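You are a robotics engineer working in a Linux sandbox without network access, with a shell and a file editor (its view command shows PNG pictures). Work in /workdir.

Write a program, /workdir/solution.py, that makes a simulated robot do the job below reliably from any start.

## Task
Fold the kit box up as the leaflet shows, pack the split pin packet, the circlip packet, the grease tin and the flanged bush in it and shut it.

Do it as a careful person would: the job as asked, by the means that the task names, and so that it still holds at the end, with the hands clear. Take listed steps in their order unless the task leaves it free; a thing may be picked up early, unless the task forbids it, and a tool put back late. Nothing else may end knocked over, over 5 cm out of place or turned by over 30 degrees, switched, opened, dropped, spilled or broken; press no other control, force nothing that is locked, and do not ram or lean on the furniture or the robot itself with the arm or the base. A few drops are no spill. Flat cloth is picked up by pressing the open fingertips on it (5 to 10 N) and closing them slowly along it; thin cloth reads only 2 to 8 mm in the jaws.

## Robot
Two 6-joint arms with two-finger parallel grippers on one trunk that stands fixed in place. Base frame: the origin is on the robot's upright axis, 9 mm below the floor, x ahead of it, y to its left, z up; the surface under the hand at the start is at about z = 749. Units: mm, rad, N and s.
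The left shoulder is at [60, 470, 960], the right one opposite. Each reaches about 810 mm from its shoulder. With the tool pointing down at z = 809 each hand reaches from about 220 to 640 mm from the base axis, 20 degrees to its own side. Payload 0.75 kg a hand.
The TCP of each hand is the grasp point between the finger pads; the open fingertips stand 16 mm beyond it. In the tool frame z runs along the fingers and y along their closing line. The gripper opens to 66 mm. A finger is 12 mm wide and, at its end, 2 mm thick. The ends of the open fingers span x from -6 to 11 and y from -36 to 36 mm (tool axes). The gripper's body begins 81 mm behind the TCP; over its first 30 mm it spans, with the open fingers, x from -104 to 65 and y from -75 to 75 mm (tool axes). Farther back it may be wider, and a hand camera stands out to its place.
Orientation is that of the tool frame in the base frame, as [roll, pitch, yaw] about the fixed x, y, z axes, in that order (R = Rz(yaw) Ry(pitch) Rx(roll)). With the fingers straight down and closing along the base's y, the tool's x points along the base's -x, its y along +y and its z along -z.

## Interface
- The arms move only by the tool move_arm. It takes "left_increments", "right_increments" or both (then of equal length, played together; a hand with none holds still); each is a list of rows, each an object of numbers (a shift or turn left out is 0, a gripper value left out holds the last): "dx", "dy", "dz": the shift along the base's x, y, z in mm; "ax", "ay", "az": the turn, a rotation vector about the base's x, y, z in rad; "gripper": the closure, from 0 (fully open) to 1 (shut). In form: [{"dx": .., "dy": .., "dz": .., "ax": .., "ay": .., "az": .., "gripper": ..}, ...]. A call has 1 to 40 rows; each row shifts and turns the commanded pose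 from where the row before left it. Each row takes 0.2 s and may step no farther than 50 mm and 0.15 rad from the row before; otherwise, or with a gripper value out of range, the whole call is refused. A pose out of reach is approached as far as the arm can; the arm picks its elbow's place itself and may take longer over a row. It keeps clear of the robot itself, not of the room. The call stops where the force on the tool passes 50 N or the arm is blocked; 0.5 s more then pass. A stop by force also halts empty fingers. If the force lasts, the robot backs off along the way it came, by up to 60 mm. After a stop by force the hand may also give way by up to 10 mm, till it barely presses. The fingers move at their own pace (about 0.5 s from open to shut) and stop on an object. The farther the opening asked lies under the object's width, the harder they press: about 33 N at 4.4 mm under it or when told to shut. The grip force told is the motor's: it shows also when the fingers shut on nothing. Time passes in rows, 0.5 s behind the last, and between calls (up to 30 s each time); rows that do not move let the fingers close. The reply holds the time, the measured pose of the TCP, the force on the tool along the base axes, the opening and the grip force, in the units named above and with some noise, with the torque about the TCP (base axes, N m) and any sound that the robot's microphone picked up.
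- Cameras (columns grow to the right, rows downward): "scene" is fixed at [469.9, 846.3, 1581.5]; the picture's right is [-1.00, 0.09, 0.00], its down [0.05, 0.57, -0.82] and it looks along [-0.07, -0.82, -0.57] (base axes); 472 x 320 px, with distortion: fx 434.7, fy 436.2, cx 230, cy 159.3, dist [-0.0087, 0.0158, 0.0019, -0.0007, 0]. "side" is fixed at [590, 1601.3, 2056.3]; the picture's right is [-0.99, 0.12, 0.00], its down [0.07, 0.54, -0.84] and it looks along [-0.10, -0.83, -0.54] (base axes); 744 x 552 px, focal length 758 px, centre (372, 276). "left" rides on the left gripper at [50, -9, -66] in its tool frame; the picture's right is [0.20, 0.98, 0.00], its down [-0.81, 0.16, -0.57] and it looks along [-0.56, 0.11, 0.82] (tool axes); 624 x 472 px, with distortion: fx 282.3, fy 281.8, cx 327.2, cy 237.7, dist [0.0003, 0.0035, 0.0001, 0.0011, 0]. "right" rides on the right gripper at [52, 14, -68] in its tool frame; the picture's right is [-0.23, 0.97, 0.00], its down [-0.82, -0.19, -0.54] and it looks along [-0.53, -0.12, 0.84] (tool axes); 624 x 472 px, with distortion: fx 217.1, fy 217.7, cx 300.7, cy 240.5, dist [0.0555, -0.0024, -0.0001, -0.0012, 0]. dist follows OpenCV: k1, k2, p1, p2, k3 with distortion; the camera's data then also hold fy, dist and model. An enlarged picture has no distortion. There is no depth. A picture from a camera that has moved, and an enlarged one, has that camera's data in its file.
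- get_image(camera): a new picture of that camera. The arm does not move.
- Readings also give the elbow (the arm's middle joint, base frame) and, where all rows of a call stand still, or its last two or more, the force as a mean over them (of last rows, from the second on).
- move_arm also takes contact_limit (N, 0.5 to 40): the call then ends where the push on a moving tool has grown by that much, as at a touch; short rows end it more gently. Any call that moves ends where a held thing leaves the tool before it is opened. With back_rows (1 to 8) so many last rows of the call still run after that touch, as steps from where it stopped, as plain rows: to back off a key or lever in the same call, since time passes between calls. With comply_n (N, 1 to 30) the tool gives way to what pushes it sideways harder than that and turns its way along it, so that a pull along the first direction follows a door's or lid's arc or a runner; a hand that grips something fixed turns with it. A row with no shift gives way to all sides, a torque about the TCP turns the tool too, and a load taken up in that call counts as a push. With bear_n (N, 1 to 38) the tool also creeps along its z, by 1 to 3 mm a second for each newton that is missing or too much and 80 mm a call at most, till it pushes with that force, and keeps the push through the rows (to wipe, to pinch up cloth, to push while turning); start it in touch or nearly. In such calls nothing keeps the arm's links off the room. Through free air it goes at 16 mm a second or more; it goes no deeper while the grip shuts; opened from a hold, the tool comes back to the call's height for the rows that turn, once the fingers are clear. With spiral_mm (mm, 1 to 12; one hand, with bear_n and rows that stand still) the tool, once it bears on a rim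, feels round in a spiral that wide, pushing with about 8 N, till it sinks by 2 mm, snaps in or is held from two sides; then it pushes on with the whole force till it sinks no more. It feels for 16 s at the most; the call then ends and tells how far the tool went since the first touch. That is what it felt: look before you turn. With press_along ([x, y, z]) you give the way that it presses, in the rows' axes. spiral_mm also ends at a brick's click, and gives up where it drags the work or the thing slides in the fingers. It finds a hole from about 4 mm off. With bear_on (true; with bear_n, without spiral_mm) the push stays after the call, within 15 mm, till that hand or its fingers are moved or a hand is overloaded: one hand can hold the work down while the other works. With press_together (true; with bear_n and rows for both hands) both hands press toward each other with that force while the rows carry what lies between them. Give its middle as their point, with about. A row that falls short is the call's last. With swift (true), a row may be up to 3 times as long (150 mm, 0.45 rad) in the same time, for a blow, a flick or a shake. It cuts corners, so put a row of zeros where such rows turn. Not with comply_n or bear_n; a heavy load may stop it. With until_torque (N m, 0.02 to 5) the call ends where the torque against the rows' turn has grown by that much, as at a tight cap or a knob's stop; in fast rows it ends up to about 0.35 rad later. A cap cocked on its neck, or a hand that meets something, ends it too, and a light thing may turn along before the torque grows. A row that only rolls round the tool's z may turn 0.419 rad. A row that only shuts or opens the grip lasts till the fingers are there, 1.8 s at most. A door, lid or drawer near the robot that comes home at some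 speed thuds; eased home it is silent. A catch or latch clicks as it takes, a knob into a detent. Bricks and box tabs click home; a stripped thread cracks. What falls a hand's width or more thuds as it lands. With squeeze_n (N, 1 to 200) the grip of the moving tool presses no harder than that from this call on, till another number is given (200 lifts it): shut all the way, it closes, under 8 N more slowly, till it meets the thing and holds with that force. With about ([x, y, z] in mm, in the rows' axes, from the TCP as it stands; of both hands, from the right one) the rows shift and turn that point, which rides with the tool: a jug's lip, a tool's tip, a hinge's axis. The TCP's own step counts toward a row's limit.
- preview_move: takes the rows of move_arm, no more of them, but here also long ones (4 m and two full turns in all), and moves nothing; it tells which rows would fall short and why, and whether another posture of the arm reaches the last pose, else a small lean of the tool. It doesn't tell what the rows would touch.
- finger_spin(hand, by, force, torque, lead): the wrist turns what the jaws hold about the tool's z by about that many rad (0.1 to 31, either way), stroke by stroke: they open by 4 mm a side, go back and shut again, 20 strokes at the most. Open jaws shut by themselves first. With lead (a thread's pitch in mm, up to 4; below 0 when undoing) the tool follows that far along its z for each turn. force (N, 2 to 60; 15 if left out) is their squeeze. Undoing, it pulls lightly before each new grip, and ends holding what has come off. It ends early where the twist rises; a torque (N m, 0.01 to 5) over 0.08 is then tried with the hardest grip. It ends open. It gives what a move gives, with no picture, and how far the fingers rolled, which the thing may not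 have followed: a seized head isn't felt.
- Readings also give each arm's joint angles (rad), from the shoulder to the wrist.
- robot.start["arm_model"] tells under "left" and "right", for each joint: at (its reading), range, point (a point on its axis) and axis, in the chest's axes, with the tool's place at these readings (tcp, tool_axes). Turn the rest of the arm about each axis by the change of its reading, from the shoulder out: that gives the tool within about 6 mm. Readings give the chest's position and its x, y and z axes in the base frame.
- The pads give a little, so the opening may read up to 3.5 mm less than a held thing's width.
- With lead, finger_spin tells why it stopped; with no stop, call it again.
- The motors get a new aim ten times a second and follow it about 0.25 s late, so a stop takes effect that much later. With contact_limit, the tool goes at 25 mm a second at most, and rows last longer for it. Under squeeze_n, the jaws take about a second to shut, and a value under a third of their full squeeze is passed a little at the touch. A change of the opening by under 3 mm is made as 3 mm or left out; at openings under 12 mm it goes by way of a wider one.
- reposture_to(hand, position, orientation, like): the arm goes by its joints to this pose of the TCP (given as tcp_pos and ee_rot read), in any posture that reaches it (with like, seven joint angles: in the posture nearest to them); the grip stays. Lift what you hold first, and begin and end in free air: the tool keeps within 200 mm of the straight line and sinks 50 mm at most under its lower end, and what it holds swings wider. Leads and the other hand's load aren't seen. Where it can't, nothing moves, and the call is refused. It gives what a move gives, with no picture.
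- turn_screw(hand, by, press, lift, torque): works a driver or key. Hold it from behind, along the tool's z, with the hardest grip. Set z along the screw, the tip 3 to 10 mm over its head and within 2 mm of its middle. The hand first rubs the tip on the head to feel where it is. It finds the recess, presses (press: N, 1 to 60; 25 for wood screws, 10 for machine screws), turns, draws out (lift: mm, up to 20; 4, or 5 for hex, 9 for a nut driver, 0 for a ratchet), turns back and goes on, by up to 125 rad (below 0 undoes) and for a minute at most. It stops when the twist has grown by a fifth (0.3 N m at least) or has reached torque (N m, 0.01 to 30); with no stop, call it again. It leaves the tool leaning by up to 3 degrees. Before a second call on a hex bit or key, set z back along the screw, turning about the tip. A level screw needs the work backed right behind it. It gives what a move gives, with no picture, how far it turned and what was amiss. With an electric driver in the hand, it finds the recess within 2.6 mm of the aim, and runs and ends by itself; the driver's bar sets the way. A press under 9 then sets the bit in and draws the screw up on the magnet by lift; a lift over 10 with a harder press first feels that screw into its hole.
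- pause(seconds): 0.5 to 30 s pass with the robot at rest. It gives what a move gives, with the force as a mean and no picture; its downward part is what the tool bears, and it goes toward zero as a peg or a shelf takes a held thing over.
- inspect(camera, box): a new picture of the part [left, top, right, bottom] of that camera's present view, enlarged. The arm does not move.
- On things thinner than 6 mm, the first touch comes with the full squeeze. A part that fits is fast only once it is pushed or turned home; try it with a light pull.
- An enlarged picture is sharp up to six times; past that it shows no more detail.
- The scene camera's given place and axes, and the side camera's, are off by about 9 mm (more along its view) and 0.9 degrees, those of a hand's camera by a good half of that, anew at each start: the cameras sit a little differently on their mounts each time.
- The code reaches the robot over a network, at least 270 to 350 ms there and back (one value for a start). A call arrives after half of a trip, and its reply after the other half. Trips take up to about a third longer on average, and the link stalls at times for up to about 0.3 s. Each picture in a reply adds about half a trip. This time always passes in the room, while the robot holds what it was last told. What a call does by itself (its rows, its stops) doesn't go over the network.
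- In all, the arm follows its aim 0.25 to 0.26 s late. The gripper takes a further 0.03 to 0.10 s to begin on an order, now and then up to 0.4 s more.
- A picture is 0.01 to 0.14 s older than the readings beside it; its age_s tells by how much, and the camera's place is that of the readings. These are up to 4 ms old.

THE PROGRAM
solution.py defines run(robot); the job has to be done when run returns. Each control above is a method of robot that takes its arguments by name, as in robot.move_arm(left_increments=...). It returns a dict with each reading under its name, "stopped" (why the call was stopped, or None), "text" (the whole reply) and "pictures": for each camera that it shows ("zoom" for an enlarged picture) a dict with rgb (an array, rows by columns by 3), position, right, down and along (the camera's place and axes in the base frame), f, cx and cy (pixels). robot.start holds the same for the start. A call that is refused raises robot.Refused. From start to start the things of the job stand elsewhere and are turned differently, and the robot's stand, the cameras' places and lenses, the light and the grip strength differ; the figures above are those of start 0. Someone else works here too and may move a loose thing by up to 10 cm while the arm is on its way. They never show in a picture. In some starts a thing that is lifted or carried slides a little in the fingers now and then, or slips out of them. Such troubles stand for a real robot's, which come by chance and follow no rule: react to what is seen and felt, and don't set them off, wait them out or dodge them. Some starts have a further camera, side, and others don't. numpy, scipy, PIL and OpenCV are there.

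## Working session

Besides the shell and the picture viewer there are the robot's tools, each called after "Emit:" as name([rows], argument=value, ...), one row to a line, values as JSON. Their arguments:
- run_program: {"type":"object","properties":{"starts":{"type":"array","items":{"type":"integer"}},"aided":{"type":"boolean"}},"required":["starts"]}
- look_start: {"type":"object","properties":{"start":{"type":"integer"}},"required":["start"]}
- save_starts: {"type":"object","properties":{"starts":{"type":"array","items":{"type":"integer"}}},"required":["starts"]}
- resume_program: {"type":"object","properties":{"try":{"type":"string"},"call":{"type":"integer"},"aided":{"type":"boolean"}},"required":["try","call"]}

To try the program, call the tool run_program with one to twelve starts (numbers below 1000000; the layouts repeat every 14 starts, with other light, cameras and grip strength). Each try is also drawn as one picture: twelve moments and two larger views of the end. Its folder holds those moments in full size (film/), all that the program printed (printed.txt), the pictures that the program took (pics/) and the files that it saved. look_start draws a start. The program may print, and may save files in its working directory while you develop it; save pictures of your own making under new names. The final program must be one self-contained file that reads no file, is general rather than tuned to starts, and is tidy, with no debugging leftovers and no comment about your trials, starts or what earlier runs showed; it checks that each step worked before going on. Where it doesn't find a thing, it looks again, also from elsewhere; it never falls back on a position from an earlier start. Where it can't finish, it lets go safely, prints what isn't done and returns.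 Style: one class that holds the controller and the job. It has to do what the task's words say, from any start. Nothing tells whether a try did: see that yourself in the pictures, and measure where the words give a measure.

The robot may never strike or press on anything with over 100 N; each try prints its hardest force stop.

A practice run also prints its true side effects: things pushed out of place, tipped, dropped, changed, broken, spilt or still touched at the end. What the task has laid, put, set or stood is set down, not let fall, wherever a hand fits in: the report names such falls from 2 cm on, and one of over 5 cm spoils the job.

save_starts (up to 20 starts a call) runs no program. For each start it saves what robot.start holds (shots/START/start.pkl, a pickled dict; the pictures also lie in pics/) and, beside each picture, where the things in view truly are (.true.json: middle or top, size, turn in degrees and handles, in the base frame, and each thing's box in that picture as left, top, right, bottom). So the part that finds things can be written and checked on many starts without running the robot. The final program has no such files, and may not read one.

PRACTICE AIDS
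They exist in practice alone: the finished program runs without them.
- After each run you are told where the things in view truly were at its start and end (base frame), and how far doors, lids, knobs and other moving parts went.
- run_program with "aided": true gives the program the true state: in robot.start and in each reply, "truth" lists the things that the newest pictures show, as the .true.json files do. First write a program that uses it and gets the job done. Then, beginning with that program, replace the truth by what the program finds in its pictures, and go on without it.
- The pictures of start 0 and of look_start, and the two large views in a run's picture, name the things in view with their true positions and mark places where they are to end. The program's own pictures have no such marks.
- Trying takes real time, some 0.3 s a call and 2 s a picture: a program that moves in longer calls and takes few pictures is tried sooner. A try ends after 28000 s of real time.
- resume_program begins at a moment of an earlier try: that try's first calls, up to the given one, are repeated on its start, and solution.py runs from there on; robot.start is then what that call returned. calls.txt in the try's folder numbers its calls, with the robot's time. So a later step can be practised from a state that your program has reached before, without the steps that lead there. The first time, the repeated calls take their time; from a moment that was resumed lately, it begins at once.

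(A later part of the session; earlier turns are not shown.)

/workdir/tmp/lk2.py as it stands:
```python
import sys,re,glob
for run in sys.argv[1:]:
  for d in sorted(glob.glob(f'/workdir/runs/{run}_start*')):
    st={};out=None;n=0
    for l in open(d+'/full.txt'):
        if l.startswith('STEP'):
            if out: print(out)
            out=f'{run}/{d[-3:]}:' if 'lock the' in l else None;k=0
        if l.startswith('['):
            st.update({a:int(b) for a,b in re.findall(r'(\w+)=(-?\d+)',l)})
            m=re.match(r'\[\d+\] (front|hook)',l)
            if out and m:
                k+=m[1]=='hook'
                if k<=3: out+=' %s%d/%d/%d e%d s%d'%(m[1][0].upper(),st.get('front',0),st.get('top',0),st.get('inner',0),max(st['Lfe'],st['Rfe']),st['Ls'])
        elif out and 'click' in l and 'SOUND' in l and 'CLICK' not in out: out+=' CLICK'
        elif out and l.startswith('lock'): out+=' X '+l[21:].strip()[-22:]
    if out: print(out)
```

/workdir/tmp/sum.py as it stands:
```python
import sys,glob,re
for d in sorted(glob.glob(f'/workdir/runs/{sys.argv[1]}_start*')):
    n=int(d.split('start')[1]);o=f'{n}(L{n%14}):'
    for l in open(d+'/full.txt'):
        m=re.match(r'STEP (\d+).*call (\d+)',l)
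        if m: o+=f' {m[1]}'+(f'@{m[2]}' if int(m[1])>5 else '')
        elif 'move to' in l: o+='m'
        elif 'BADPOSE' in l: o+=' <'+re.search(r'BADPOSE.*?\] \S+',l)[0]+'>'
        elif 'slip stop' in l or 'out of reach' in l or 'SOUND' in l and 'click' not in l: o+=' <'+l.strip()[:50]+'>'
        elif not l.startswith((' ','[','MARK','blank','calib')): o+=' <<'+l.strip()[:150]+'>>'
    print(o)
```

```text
truly, at the end (base frame, mm): kit box middle [313.0, -210.0, 734.0], turned -132.0 degrees; split pin packet middle [283.0, -260.0, 745.0], turned -35.0 degrees; kit box inside top [314.0, -211.0, 735.0], turned -132.0 degrees; circlip packet middle [354.0, -176.0, 745.0], turned 133.0 degrees; grease tin middle [295.0, -197.0, 744.0], turned -180.0 degrees; kit box right back ear middle [315.0, -311.0, 759.0], turned to 89.4 degrees (shut 90.0, open 0.0); kit box lid middle [318.0, -215.0, 784.0], turned to 91.9 degrees (shut 90.0, open 0.0); kit box back wall middle [367.0, -258.0, 759.0], turned to 87.4 degrees (shut 90.0, open 0.0); kit box right lid wing middle [253.0, -283.0, 766.0], turned to 99.6 degrees (shut 90.0, open 0.0); kit box right side middle [245.0, -286.0, 759.0], turned to 89.7 degrees (shut 90.0, open 0.0); kit box left back ear middle [413.0, -200.0, 759.0], turned to 89.4 degrees (shut 90.0, open 0.0); kit box wall top middle [262.0, -164.0, 783.0], turned to 93.3 degrees (shut 90.0, open 0.0); kit box right front ear middle [214.0, -219.0, 759.0], turned to 89.6 degrees (shut 90.0, open 0.0); kit box lid flap middle [268.0, -170.0, 764.0], turned to 87.6 degrees (shut 90.0, open 0.0); kit box inner wall middle [264.0, -167.0, 759.0], turned to 85.8 degrees (shut 90.0, open 0.0); kit box left lid wing middle [378.0, -143.0, 766.0], turned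 to 99.8 degrees (shut 90.0, open 0.0)
truly, parts that move: kit box left side turns from 90 (shut) to 0 (open) degrees: 0 at the start, 0 to 146 on the way, 89.7 at the end; kit box left front ear turns from 90 (shut) to 0 (open) degrees: -0 at the start, -22.1 to 137.3 on the way, 89.6 at the end; kit box front wall turns from 90 (shut) to 0 (open) degrees: -0 at the start, -0.6 to 90.9 on the way, 89.4 at the end; kit box wall top turns from 90 (shut) to 0 (open) degrees: -0 at the start, -0.1 to 97.2 on the way, 93.3 at the end; kit box left back ear turns from 90 (shut) to 0 (open) degrees: 0 at the start, -22.3 to 138.1 on the way, 89.4 at the end; kit box back wall turns from 90 (shut) to 0 (open) degrees: -0 at the start, -1 to 90.5 on the way, 87.4 at the end; kit box inner wall turns from 90 (shut) to 0 (open) degrees: -0 at the start, -0.2 to 118.5 on the way, 85.8 at the end; kit box right side turns from 90 (shut) to 0 (open) degrees: 0 at the start, 0 to 146.4 on the way, 89.7 at the end
DONE {'Rbe': 89, 'lid': 92, 'back': 87, 'Rw': 100, 'Rs': 90, 'Lbe': 89, 'top': 93, 'Rfe': 90, 'flap': 88, 'inner': 86}

start 221: the program ran to its end; ended at 1652 s after 728 calls; force stops 1, the hardest at 50 N; side effects: kit box front is still touched; picture: runs/094_start221/film.png
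truly, at the start (base frame, mm): kit box middle [343.0, -208.0, 732.0], turned -101.0 degrees; split pin packet middle [404.0, 72.0, 742.0], turned 59.0 degrees; kit box inside top [345.0, -208.0, 733.0], turned -101.0 degrees; circlip packet middle [377.0, -19.0, 744.0], turned -24.0 degrees; grease tin middle [310.0, 96.0, 743.0], turned 131.0 degrees; flanged bush middle [276.0, 2.0, 743.0], turned 149.0 degrees; service kit tray middle [333.0, 54.0, 737.0], turned -103.0 degrees; kit box back wall middle [438.0, -226.0, 732.0], turned to -0.0 degrees (shut 90.0, open 0.0); kit box front wall middle [248.0, -190.0, 732.0], turned to -0.0 degrees (shut 90.0, open 0.0); kit box left side middle [366.0, -84.0, 732.0], turned to 0.0 degrees (shut 90.0, open 0.0); kit box left front ear middle [271.0, -66.0, 732.0], turned to -0.0 degrees (shut 90.0, open 0.0); kit box left back ear middle [460.0, -102.0, 732.0], turned to 0.0 degrees (shut 90.0, open 0.0); kit box right side middle [320.0, -332.0, 732.0], turned to 0.0 degrees (shut 90.0, open 0.0); kit box wall top middle [221.0, -185.0, 732.0], turned to -0.0 degrees (shut 90.0, open 0.0); kit box right back ear middle [414.0, -350.0, 732.0], turned to 0.0 degrees (shut 90.0, open 0.0); kit box inner wall middle [194.0, -180.0, 732.0], turned to -0.0 degrees (shut 90.0, open 0.0)
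truly, at the end (base frame, mm): kit box middle [300.0, -189.0, 732.0], turned -147.0 degrees; split pin packet middle [264.0, -231.0, 741.0], turned 130.0 degrees; kit box inside top [301.0, -190.0, 733.0], turned -147.0 degrees; circlip packet middle [358.0, -181.0, 743.0], turned -57.0 degrees; grease tin middle [298.0, -183.0, 745.0], turned 178.0 degrees; flanged bush middle [316.0, -216.0, 743.0], turned -88.0 degrees; kit box lid flap middle [376.0, -304.0, 911.0], turned to 43.0 degrees (shut 90.0, open 0.0); kit box right lid wing middle [283.0, -332.0, 838.0], turned to 100.2 degrees (shut 90.0, open 0.0); kit box lid middle [370.0, -294.0, 830.0], turned to 26.6 degrees (shut 90.0, open 0.0); kit box left lid wing middle [439.0, -229.0, 838.0], turned to 100.9 degrees (shut 90.0, open 0.0); kit box right back ear middle [277.0, -288.0, 757.0], turned to 85.7 degrees (shut 90.0, open 0.0); kit box back wall middle [349.0, -263.0, 749.0], turned to 45.5 degrees (shut 90.0, open 0.0); kit box wall top middle [263.0, -131.0, 781.0], turned to 85.6 degrees (shut 90.0, open 0.0); kit box right side middle [215.0, -245.0, 756.0], turned to 89.0 degrees (shut 90.0, open 0.0); kit box left back ear middle [401.0, -206.0, 757.0], turned to 85.7 degrees (shut 90.0, open 0.0); kit box inner wall middle [265.0, -134.0, 757.0], turned to 93.5 degrees (shut 90.0, open 0.0)
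truly, parts that move: kit box back wall turns from 90 (shut) to 0 (open) degrees: -0 at the start, -1.7 to 72.1 on the way, 45.5 at the end; kit box front wall turns from 90 (shut) to 0 (open) degrees: -0 at the start, -0.1 to 91.7 on the way, 89.4 at the end; kit box left side turns from 90 (shut) to 0 (open) degrees: 0 at the start, 0 to 144.1 on the way, 89 at the end; kit box left front ear turns from 90 (shut) to 0 (open) degrees: -0 at the start, -17.8 to 136.1 on the way, 89.6 at the end; kit box left back ear turns from 90 (shut) to 0 (open) degrees: 0 at the start, -18.1 to 137.4 on the way, 85.7 at the end; kit box right side turns from 90 (shut) to 0 (open) degrees: 0 at the start, 0 to 145.7 on the way, 89 at the end; kit box wall top turns from 90 (shut) to 0 (open) degrees: -0 at the start, -0.2 to 90 on the way, 85.6 at the end; kit box right back ear turns from 90 (shut) to 0 (open) degrees: 0 at the start, -22.2 to 137.1 on the way, 85.7 at the end
fold the right side: a move was stopped in row 1 (right hand): the force on the tool passed its limit at 50 N
shut the lid: the box is not where it should be
shut the lid: the box is not to be made out
FAILED shut the lid

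start 222: the program ran to its end; ended at 1992 s after 913 calls; force stops 0; side effects: none; picture: runs/094_start222/film.png
truly, at the start (base frame, mm): kit box middle [314.0, -124.0, 733.0], turned -106.0 degrees; split pin packet middle [493.0, 189.0, 745.0], turned -153.0 degrees; kit box inside top [316.0, -124.0, 734.0], turned -106.0 degrees; circlip packet middle [491.0, 112.0, 744.0], turned 10.0 degrees; grease tin middle [369.0, 119.0, 743.0], turned 94.0 degrees; flanged bush middle [357.0, 216.0, 744.0], turned -6.0 degrees; kit box back wall middle [407.0, -151.0, 733.0], turned to -0.0 degrees (shut 90.0, open 0.0); kit box left side middle [350.0, -3.0, 733.0], turned to 0.0 degrees (shut 90.0, open 0.0); kit box front wall middle [222.0, -97.0, 733.0], turned to -0.0 degrees (shut 90.0, open 0.0); kit box left back ear middle [442.0, -30.0, 733.0], turned to 0.0 degrees (shut 90.0, open 0.0); kit box wall top middle [195.0, -89.0, 733.0], turned to -0.0 degrees (shut 90.0, open 0.0); kit box right side middle [279.0, -245.0, 733.0], turned to 0.0 degrees (shut 90.0, open 0.0); kit box left front ear middle [256.0, 24.0, 733.0], turned to -0.0 degrees (shut 90.0, open 0.0); kit box right back ear middle [371.0, -272.0, 733.0], turned to 0.0 degrees (shut 90.0, open 0.0); service kit tray middle [431.0, 165.0, 738.0], turned -92.0 degrees; kit box lid middle [494.0, -177.0, 733.0], turned to 0.0 degrees (shut 90.0, open 0.0)
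truly, at the end (base frame, mm): kit box middle [302.0, -80.0, 733.0], turned -147.0 degrees; split pin packet middle [258.0, -109.0, 744.0], turned -55.0 degrees; kit box inside top [303.0, -81.0, 734.0], turned -147.0 degrees; circlip packet middle [351.0, -55.0, 743.0], turned -52.0 degrees; grease tin middle [289.0, -60.0, 742.0], turned 37.0 degrees; flanged bush middle [319.0, -107.0, 743.0], turned -152.0 degrees; service kit tray middle [431.0, 165.0, 738.0], turned -92.0 degrees; kit box left front ear middle [325.0, 17.0, 757.0], turned to 89.6 degrees (shut 90.0, open 0.0); kit box wall top middle [264.0, -22.0, 781.0], turned to 92.8 degrees (shut 90.0, open 0.0); kit box right back ear middle [277.0, -178.0, 757.0], turned to 89.4 degrees (shut 90.0, open 0.0); kit box front wall middle [263.0, -19.0, 757.0], turned to 89.4 degrees (shut 90.0, open 0.0); kit box inner wall middle [267.0, -25.0, 757.0], turned to 86.4 degrees (shut 90.0, open 0.0); kit box lid flap middle [269.0, -29.0, 761.0], turned to 86.8 degrees (shut 90.0, open 0.0); kit box left side middle [387.0, -24.0, 757.0], turned to 89.6 degrees (shut 90.0, open 0.0); kit box left lid wing middle [383.0, -32.0, 763.0], turned to 100.3 degrees (shut 90.0, open 0.0)
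truly, parts that move: kit box back wall turns from 90 (shut) to 0 (open) degrees: -0 at the start, -0.9 to 90.4 on the way, 87.5 at the end; kit box left side turns from 90 (shut) to 0 (open) degrees: 0 at the start, 0 to 142.4 on the way, 89.6 at the end; kit box front wall turns from 90 (shut) to 0 (open) degrees: -0 at the start, -0.5 to 91.5 on the way, 89.4 at the end; kit box left back ear turns from 90 (shut) to 0 (open) degrees: 0 at the start, -13.4 to 138.6 on the way, 89.4 at the end; kit box wall top turns from 90 (shut) to 0 (open) degrees: -0 at the start, -0.2 to 97.4 on the way, 92.8 at the end; kit box right side turns from 90 (shut) to 0 (open) degrees: 0 at the start, 0 to 139.1 on the way, 89.6 at the end; kit box left front ear turns from 90 (shut) to 0 (open) degrees: -0 at the start, -13.1 to 136.8 on the way, 89.6 at the end; kit box right back ear turns from 90 (shut) to 0 (open) degrees: 0 at the start, -9.4 to 137.4 on the way, 89.4 at the end
shut the lid: the flap does not go in
DONE {'Lfe': 90, 'top': 93, 'Rbe': 89, 'front': 89, 'inner': 86, 'flap': 87, 'Ls': 90, 'Lw': 100}

start 223: the program ran to its end; ended at 1682 s after 756 calls; force stops 0; side effects: none; picture: runs/094_start223/film.png
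truly, at the start (base frame, mm): kit box middle [362.0, -285.0, 732.0], turned -101.0 degrees; split pin packet middle [444.0, 26.0, 744.0], turned -66.0 degrees; kit box inside top [364.0, -285.0, 733.0], turned -101.0 degrees; circlip packet middle [462.0, -73.0, 743.0], turned 149.0 degrees; grease tin middle [371.0, 33.0, 743.0], turned -152.0 degrees; flanged bush middle [349.0, -57.0, 743.0], turned -143.0 degrees; kit box front wall middle [268.0, -265.0, 732.0], turned to -0.0 degrees (shut 90.0, open 0.0); kit box left side middle [387.0, -161.0, 732.0], turned to 0.0 degrees (shut 90.0, open 0.0); kit box wall top middle [241.0, -260.0, 732.0], turned to -0.0 degrees (shut 90.0, open 0.0); kit box left front ear middle [292.0, -142.0, 732.0], turned to -0.0 degrees (shut 90.0, open 0.0); kit box inner wall middle [214.0, -254.0, 732.0], turned to -0.0 degrees (shut 90.0, open 0.0); kit box back wall middle [457.0, -304.0, 732.0], turned to -0.0 degrees (shut 90.0, open 0.0); kit box left back ear middle [481.0, -180.0, 732.0], turned to 0.0 degrees (shut 90.0, open 0.0); kit box right side middle [337.0, -408.0, 732.0], turned to 0.0 degrees (shut 90.0, open 0.0); kit box right front ear middle [242.0, -389.0, 732.0], turned to -0.0 degrees (shut 90.0, open 0.0); service kit tray middle [405.0, -4.0, 737.0], turned -95.0 degrees
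truly, at the end (base frame, mm): kit box middle [324.0, -234.0, 732.0], turned -129.0 degrees; split pin packet middle [358.0, -198.0, 743.0], turned -38.0 degrees; kit box inside top [326.0, -235.0, 733.0], turned -129.0 degrees; circlip packet middle [293.0, -282.0, 742.0], turned -44.0 degrees; grease tin middle [308.0, -225.0, 742.0], turned -50.0 degrees; flanged bush middle [349.0, -259.0, 742.0], turned -175.0 degrees; kit box right back ear middle [331.0, -335.0, 756.0], turned to 89.4 degrees (shut 90.0, open 0.0); kit box lid middle [330.0, -239.0, 781.0], turned to 92.3 degrees (shut 90.0, open 0.0); kit box right lid wing middle [269.0, -310.0, 763.0], turned to 99.5 degrees (shut 90.0, open 0.0); kit box back wall middle [381.0, -280.0, 756.0], turned to 87.4 degrees (shut 90.0, open 0.0); kit box right side middle [261.0, -314.0, 756.0], turned to 89.7 degrees (shut 90.0, open 0.0); kit box wall top middle [271.0, -191.0, 780.0], turned to 93.5 degrees (shut 90.0, open 0.0); kit box left back ear middle [424.0, -220.0, 756.0], turned to 89.4 degrees (shut 90.0, open 0.0); kit box lid flap middle [277.0, -197.0, 761.0], turned to 87.3 degrees (shut 90.0, open 0.0); kit box inner wall middle [274.0, -194.0, 756.0], turned to 85.6 degrees (shut 90.0, open 0.0); kit box front wall middle [268.0, -189.0, 756.0], turned to 89.4 degrees (shut 90.0, open 0.0)
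truly, parts that move: kit box front wall turns from 90 (shut) to 0 (open) degrees: -0 at the start, -0.3 to 91.6 on the way, 89.4 at the end; kit box left side turns from 90 (shut) to 0 (open) degrees: 0 at the start, 0 to 142.8 on the way, 89.7 at the end; kit box wall top turns from 90 (shut) to 0 (open) degrees: -0 at the start, -0.2 to 98.2 on the way, 93.5 at the end; kit box left front ear turns from 90 (shut) to 0 (open) degrees: -0 at the start, -14 to 134.1 on the way, 89.6 at the end; kit box inner wall turns from 90 (shut) to 0 (open) degrees: -0 at the start, -0 to 109.1 on the way, 85.6 at the end; kit box back wall turns from 90 (shut) to 0 (open) degrees: -0 at the start, -0.6 to 90.5 on the way, 87.4 at the end; kit box left back ear turns from 90 (shut) to 0 (open) degrees: 0 at the start, -14.3 to 138.1 on the way, 89.4 at the end; kit box right side turns from 90 (shut) to 0 (open) degrees: 0 at the start, 0 to 145.3 on the way, 89.7 at the end
DONE {'Rbe': 89, 'lid': 92, 'Rw': 100, 'back': 87, 'Rs': 90, 'top': 94, 'Lbe': 89, 'Rfe': 90, 'flap': 87, 'inner': 86}
```

```bash
cd /workdir; python tmp/sum.py 094; python tmp/lk2.py 094
```

```text
212(L2): 0mmm <<fold the right side: a move was stopped in row 3 (right hand): the force on the tool passed its limit at 57 N>> 0 <<fold the right side: a move was stopped in row 3 (right hand): the force on the tool passed its limit at 54 N>> 0m 1 2 3 4 5m 6@391 7@425 9@478 10@530m 11@597 12@631m 13@673 14@701 15@726 <<DONE {'Rbe': 89, 'back': 88, 'Rw': 96, 'lid': 93, 'Rs': 89, 'Lbe': 89, 'Lw': 98, 'top': 86, 'Rfe': 90, 'flap': 87}>>
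213(L3): 0m 1 2 3 4 5m 6@244 <<crease the front wall: the edge did not come up>> 6@291 7@320m <slip stop 12> 8@384 9@433 10@474m 11@536 12@573 <<pack part 2 of 4: the part is not in the fingers>> 12@610 13@646m 14@684m 15@724 <<DONE {'Rbe': 89, 'back': 88, 'lid': 93, 'Rw': 99, 'Lbe': 89, 'Rs': 89, 'Lw': 100, 'top': 91, 'Ls': 89}>>
214(L4): 0mm 1 2 3 4 5m <<fold the left front ear: the right hand has no hold>> <BADPOSE [435.6 330.9] -27.3> <<fold the left front ear: the box is not to be made out>> <<FAILED fold the left side>>
215(L5): 0m 1 2 3 4 5m 6@250 7@282 8@341 9@388m 10@443 11@495 12@526m 13@570m 14@612 15@636 <<DONE {'Lfe': 90, 'Rbe': 89, 'top': 91}>>
216(L6): 0mmm 0 0m 0 0m 0 <<ERROR SystemError('enough') [('run', 7), ('go', 129), ('work', 1226), ('begin', 127)]>>
217(L7): 0 1m 2m 3 4 5m 6@246m 7@288m 8@349m 9@400 10@439 11@490 12@521 13@541 14@562 15@587 <<DONE {'Rbe': 89, 'Rw': 100, 'lid': 92, 'back': 87, 'Rs': 89, 'Lbe': 89, 'top': 90, 'Rfe': 90, 'flap': 88, 'inner': 89}>>
218(L8): 0mmm 1 2 3 4 5m 6@312 7@341 9@393 10@443m 11@510 12@544 13@567 14@595m 15@641 <<DONE {'Rbe': 89, 'back': 88, 'lid': 93, 'Rw': 96, 'Lbe': 89, 'Rs': 89, 'Lw': 99, 'top': 87, 'Ls': 89}>>
219(L9): 0mmm 1 1 2 3 4 5m 6@351 7@384 9@449m 10@506 11@564 <slip stop 4> <<pack part 1 of 4: the part is not in the fingers>> 11@608 <slip stop 3> <<pack part 1 of 4: the part is not in the fingers>> 11@659 <slip stop 1> 12@697 13@725 <<pack part 3 of 4: the part is not in the fingers>> 13@765 14@804 14@813m 15@868 <<DONE {'Rbe': 89, 'back': 87, 'Rw': 99, 'Rs': 89, 'lid': 92, 'Lbe': 89, 'Rfe': 90, 'top': 89, 'flap': 87}>>
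220(L10): 0 1 2m 3 4 5m 6@259 7@291m <slip stop 16> 8@364 9@412m 10@467 11@525 12@561 13@587 14@612 15@638 <<DONE {'Rbe': 89, 'lid': 92, 'back': 87, 'Rw': 100, 'Rs': 90, 'Lbe': 89, 'top': 93, 'Rfe': 90, 'flap': 88, 'inner': 86}>>
221(L11): 0 <<fold the right side: a move was stopped in row 1 (right hand): the force on the tool passed its limit at 50 N>> 0 1m 2m 3 4m 5m 6@309 7@342m <out of reach left> <out of reach left> <out of reach left> <out of reach left> 8@412 9@459 10@502m 11@567 12@603 13@628m 14@662 15@693 <<shut the lid: the box is not where it should be>> <<shut the lid: the box is not to be made out>> <<FAILED shut the lid>>
222(L12): 0m 0 1 2 3 4 5m 6@286 7@319 8@376 9@422 10@466m 11@532 12@567m 13@610 14@636m 15@678 <slip stop 6> <<shut the lid: the flap does not go in>> 15@753 15@831 <<DONE {'Lfe': 90, 'top': 93, 'Rbe': 89, 'front': 89, 'inner': 86, 'flap': 87, 'Ls': 90, 'Lw': 100}>>
223(L13): 0 1 2m 3 4 5m 6@265m 7@312m 8@384m 9@439 9@455 10@500 11@558 12@589 13@613 14@638 15@663m <<DONE {'Rbe': 89, 'lid': 92, 'Rw': 100, 'back': 87, 'Rs': 90, 'top': 94, 'Lbe': 89, 'Rfe': 90, 'flap': 87, 'inner': 86}>>
094/212: F25/56/3 e80 s85 F92/59/10 e102 s83 F92/62/8 e102 s83 F90/65/8 e100 s83 H90/76/27 e100 s87 H90/82/25 e100 s87 H90/93/58 e93 s90 CLICK
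094/213: F23/58/3 e80 s87 F91/67/6 e102 s84 F88/71/6 e100 s84 F88/73/6 e100 s84 H86/88/9 e94 s89 H86/95/9 e89 s89 H89/97/56 e89 s89 CLICK
094/215: F25/62/3 e80 s88 F91/66/6 e102 s84 F89/72/6 e99 s84 F89/74/6 e99 s84 H89/90/10 e95 s89 H90/95/10 e90 s89 H90/95/53 e90 s89 CLICK
094/217: F26/53/3 e80 s80 F92/53/7 e103 s80 F92/60/5 e103 s82 F92/60/5 e103 s82 H92/82/13 e103 s89 H92/91/10 e90 s90 H92/97/52 e90 s90 CLICK
094/218: F29/61/3 e80 s86 F91/71/7 e103 s86 F88/77/7 e100 s86 F88/78/7 e100 s86 H88/89/10 e100 s90 H90/94/10 e93 s90 H90/97/53 e92 s90 CLICK
094/219: F25/52/4 e80 s87 F91/59/10 e100 s83 F89/62/10 e96 s83 F89/62/10 e96 s83 H87/88/10 e92 s89 H91/94/10 e92 s89 H91/98/50 e91 s89 CLICK
094/220: F27/56/5 e80 s87 F91/68/6 e99 s85 F88/74/6 e95 s85 F88/74/6 e95 s85 H88/88/8 e95 s89 H90/94/8 e90 s89 H90/97/50 e90 s89 CLICK
094/221: F23/48/3 e80 s86 F92/55/8 e102 s82 F92/57/8 e100 s82 F92/57/8 e100 s82 H92/49/50 e98 s82 H92/60/50 e95 s85 H92/60/90 e92 s85 CLICK
094/222: F26/52/1 e80 s85 F92/62/7 e105 s83 F92/65/7 e105 s83 F92/65/7 e105 s83 H92/83/11 e105 s89 H92/95/11 e93 s89 H92/97/55 e90 s89 CLICK
094/223: F24/50/4 e80 s85 F92/56/7 e100 s82 F87/60/7 e94 s82 F87/60/7 e94 s82 H87/86/10 e94 s88 H90/92/10 e90 s88 H90/98/53 e90 s90 CLICK
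```

```bash
cd /workdir; cp -r dev tmp/dev_094; wc -l dev/*.py
```

```text
   658 dev/core.py
   133 dev/dbg.py
    67 dev/flat.py
  1278 dev/job.py
    57 dev/kin.py
   206 dev/see.py
  2399 total
```

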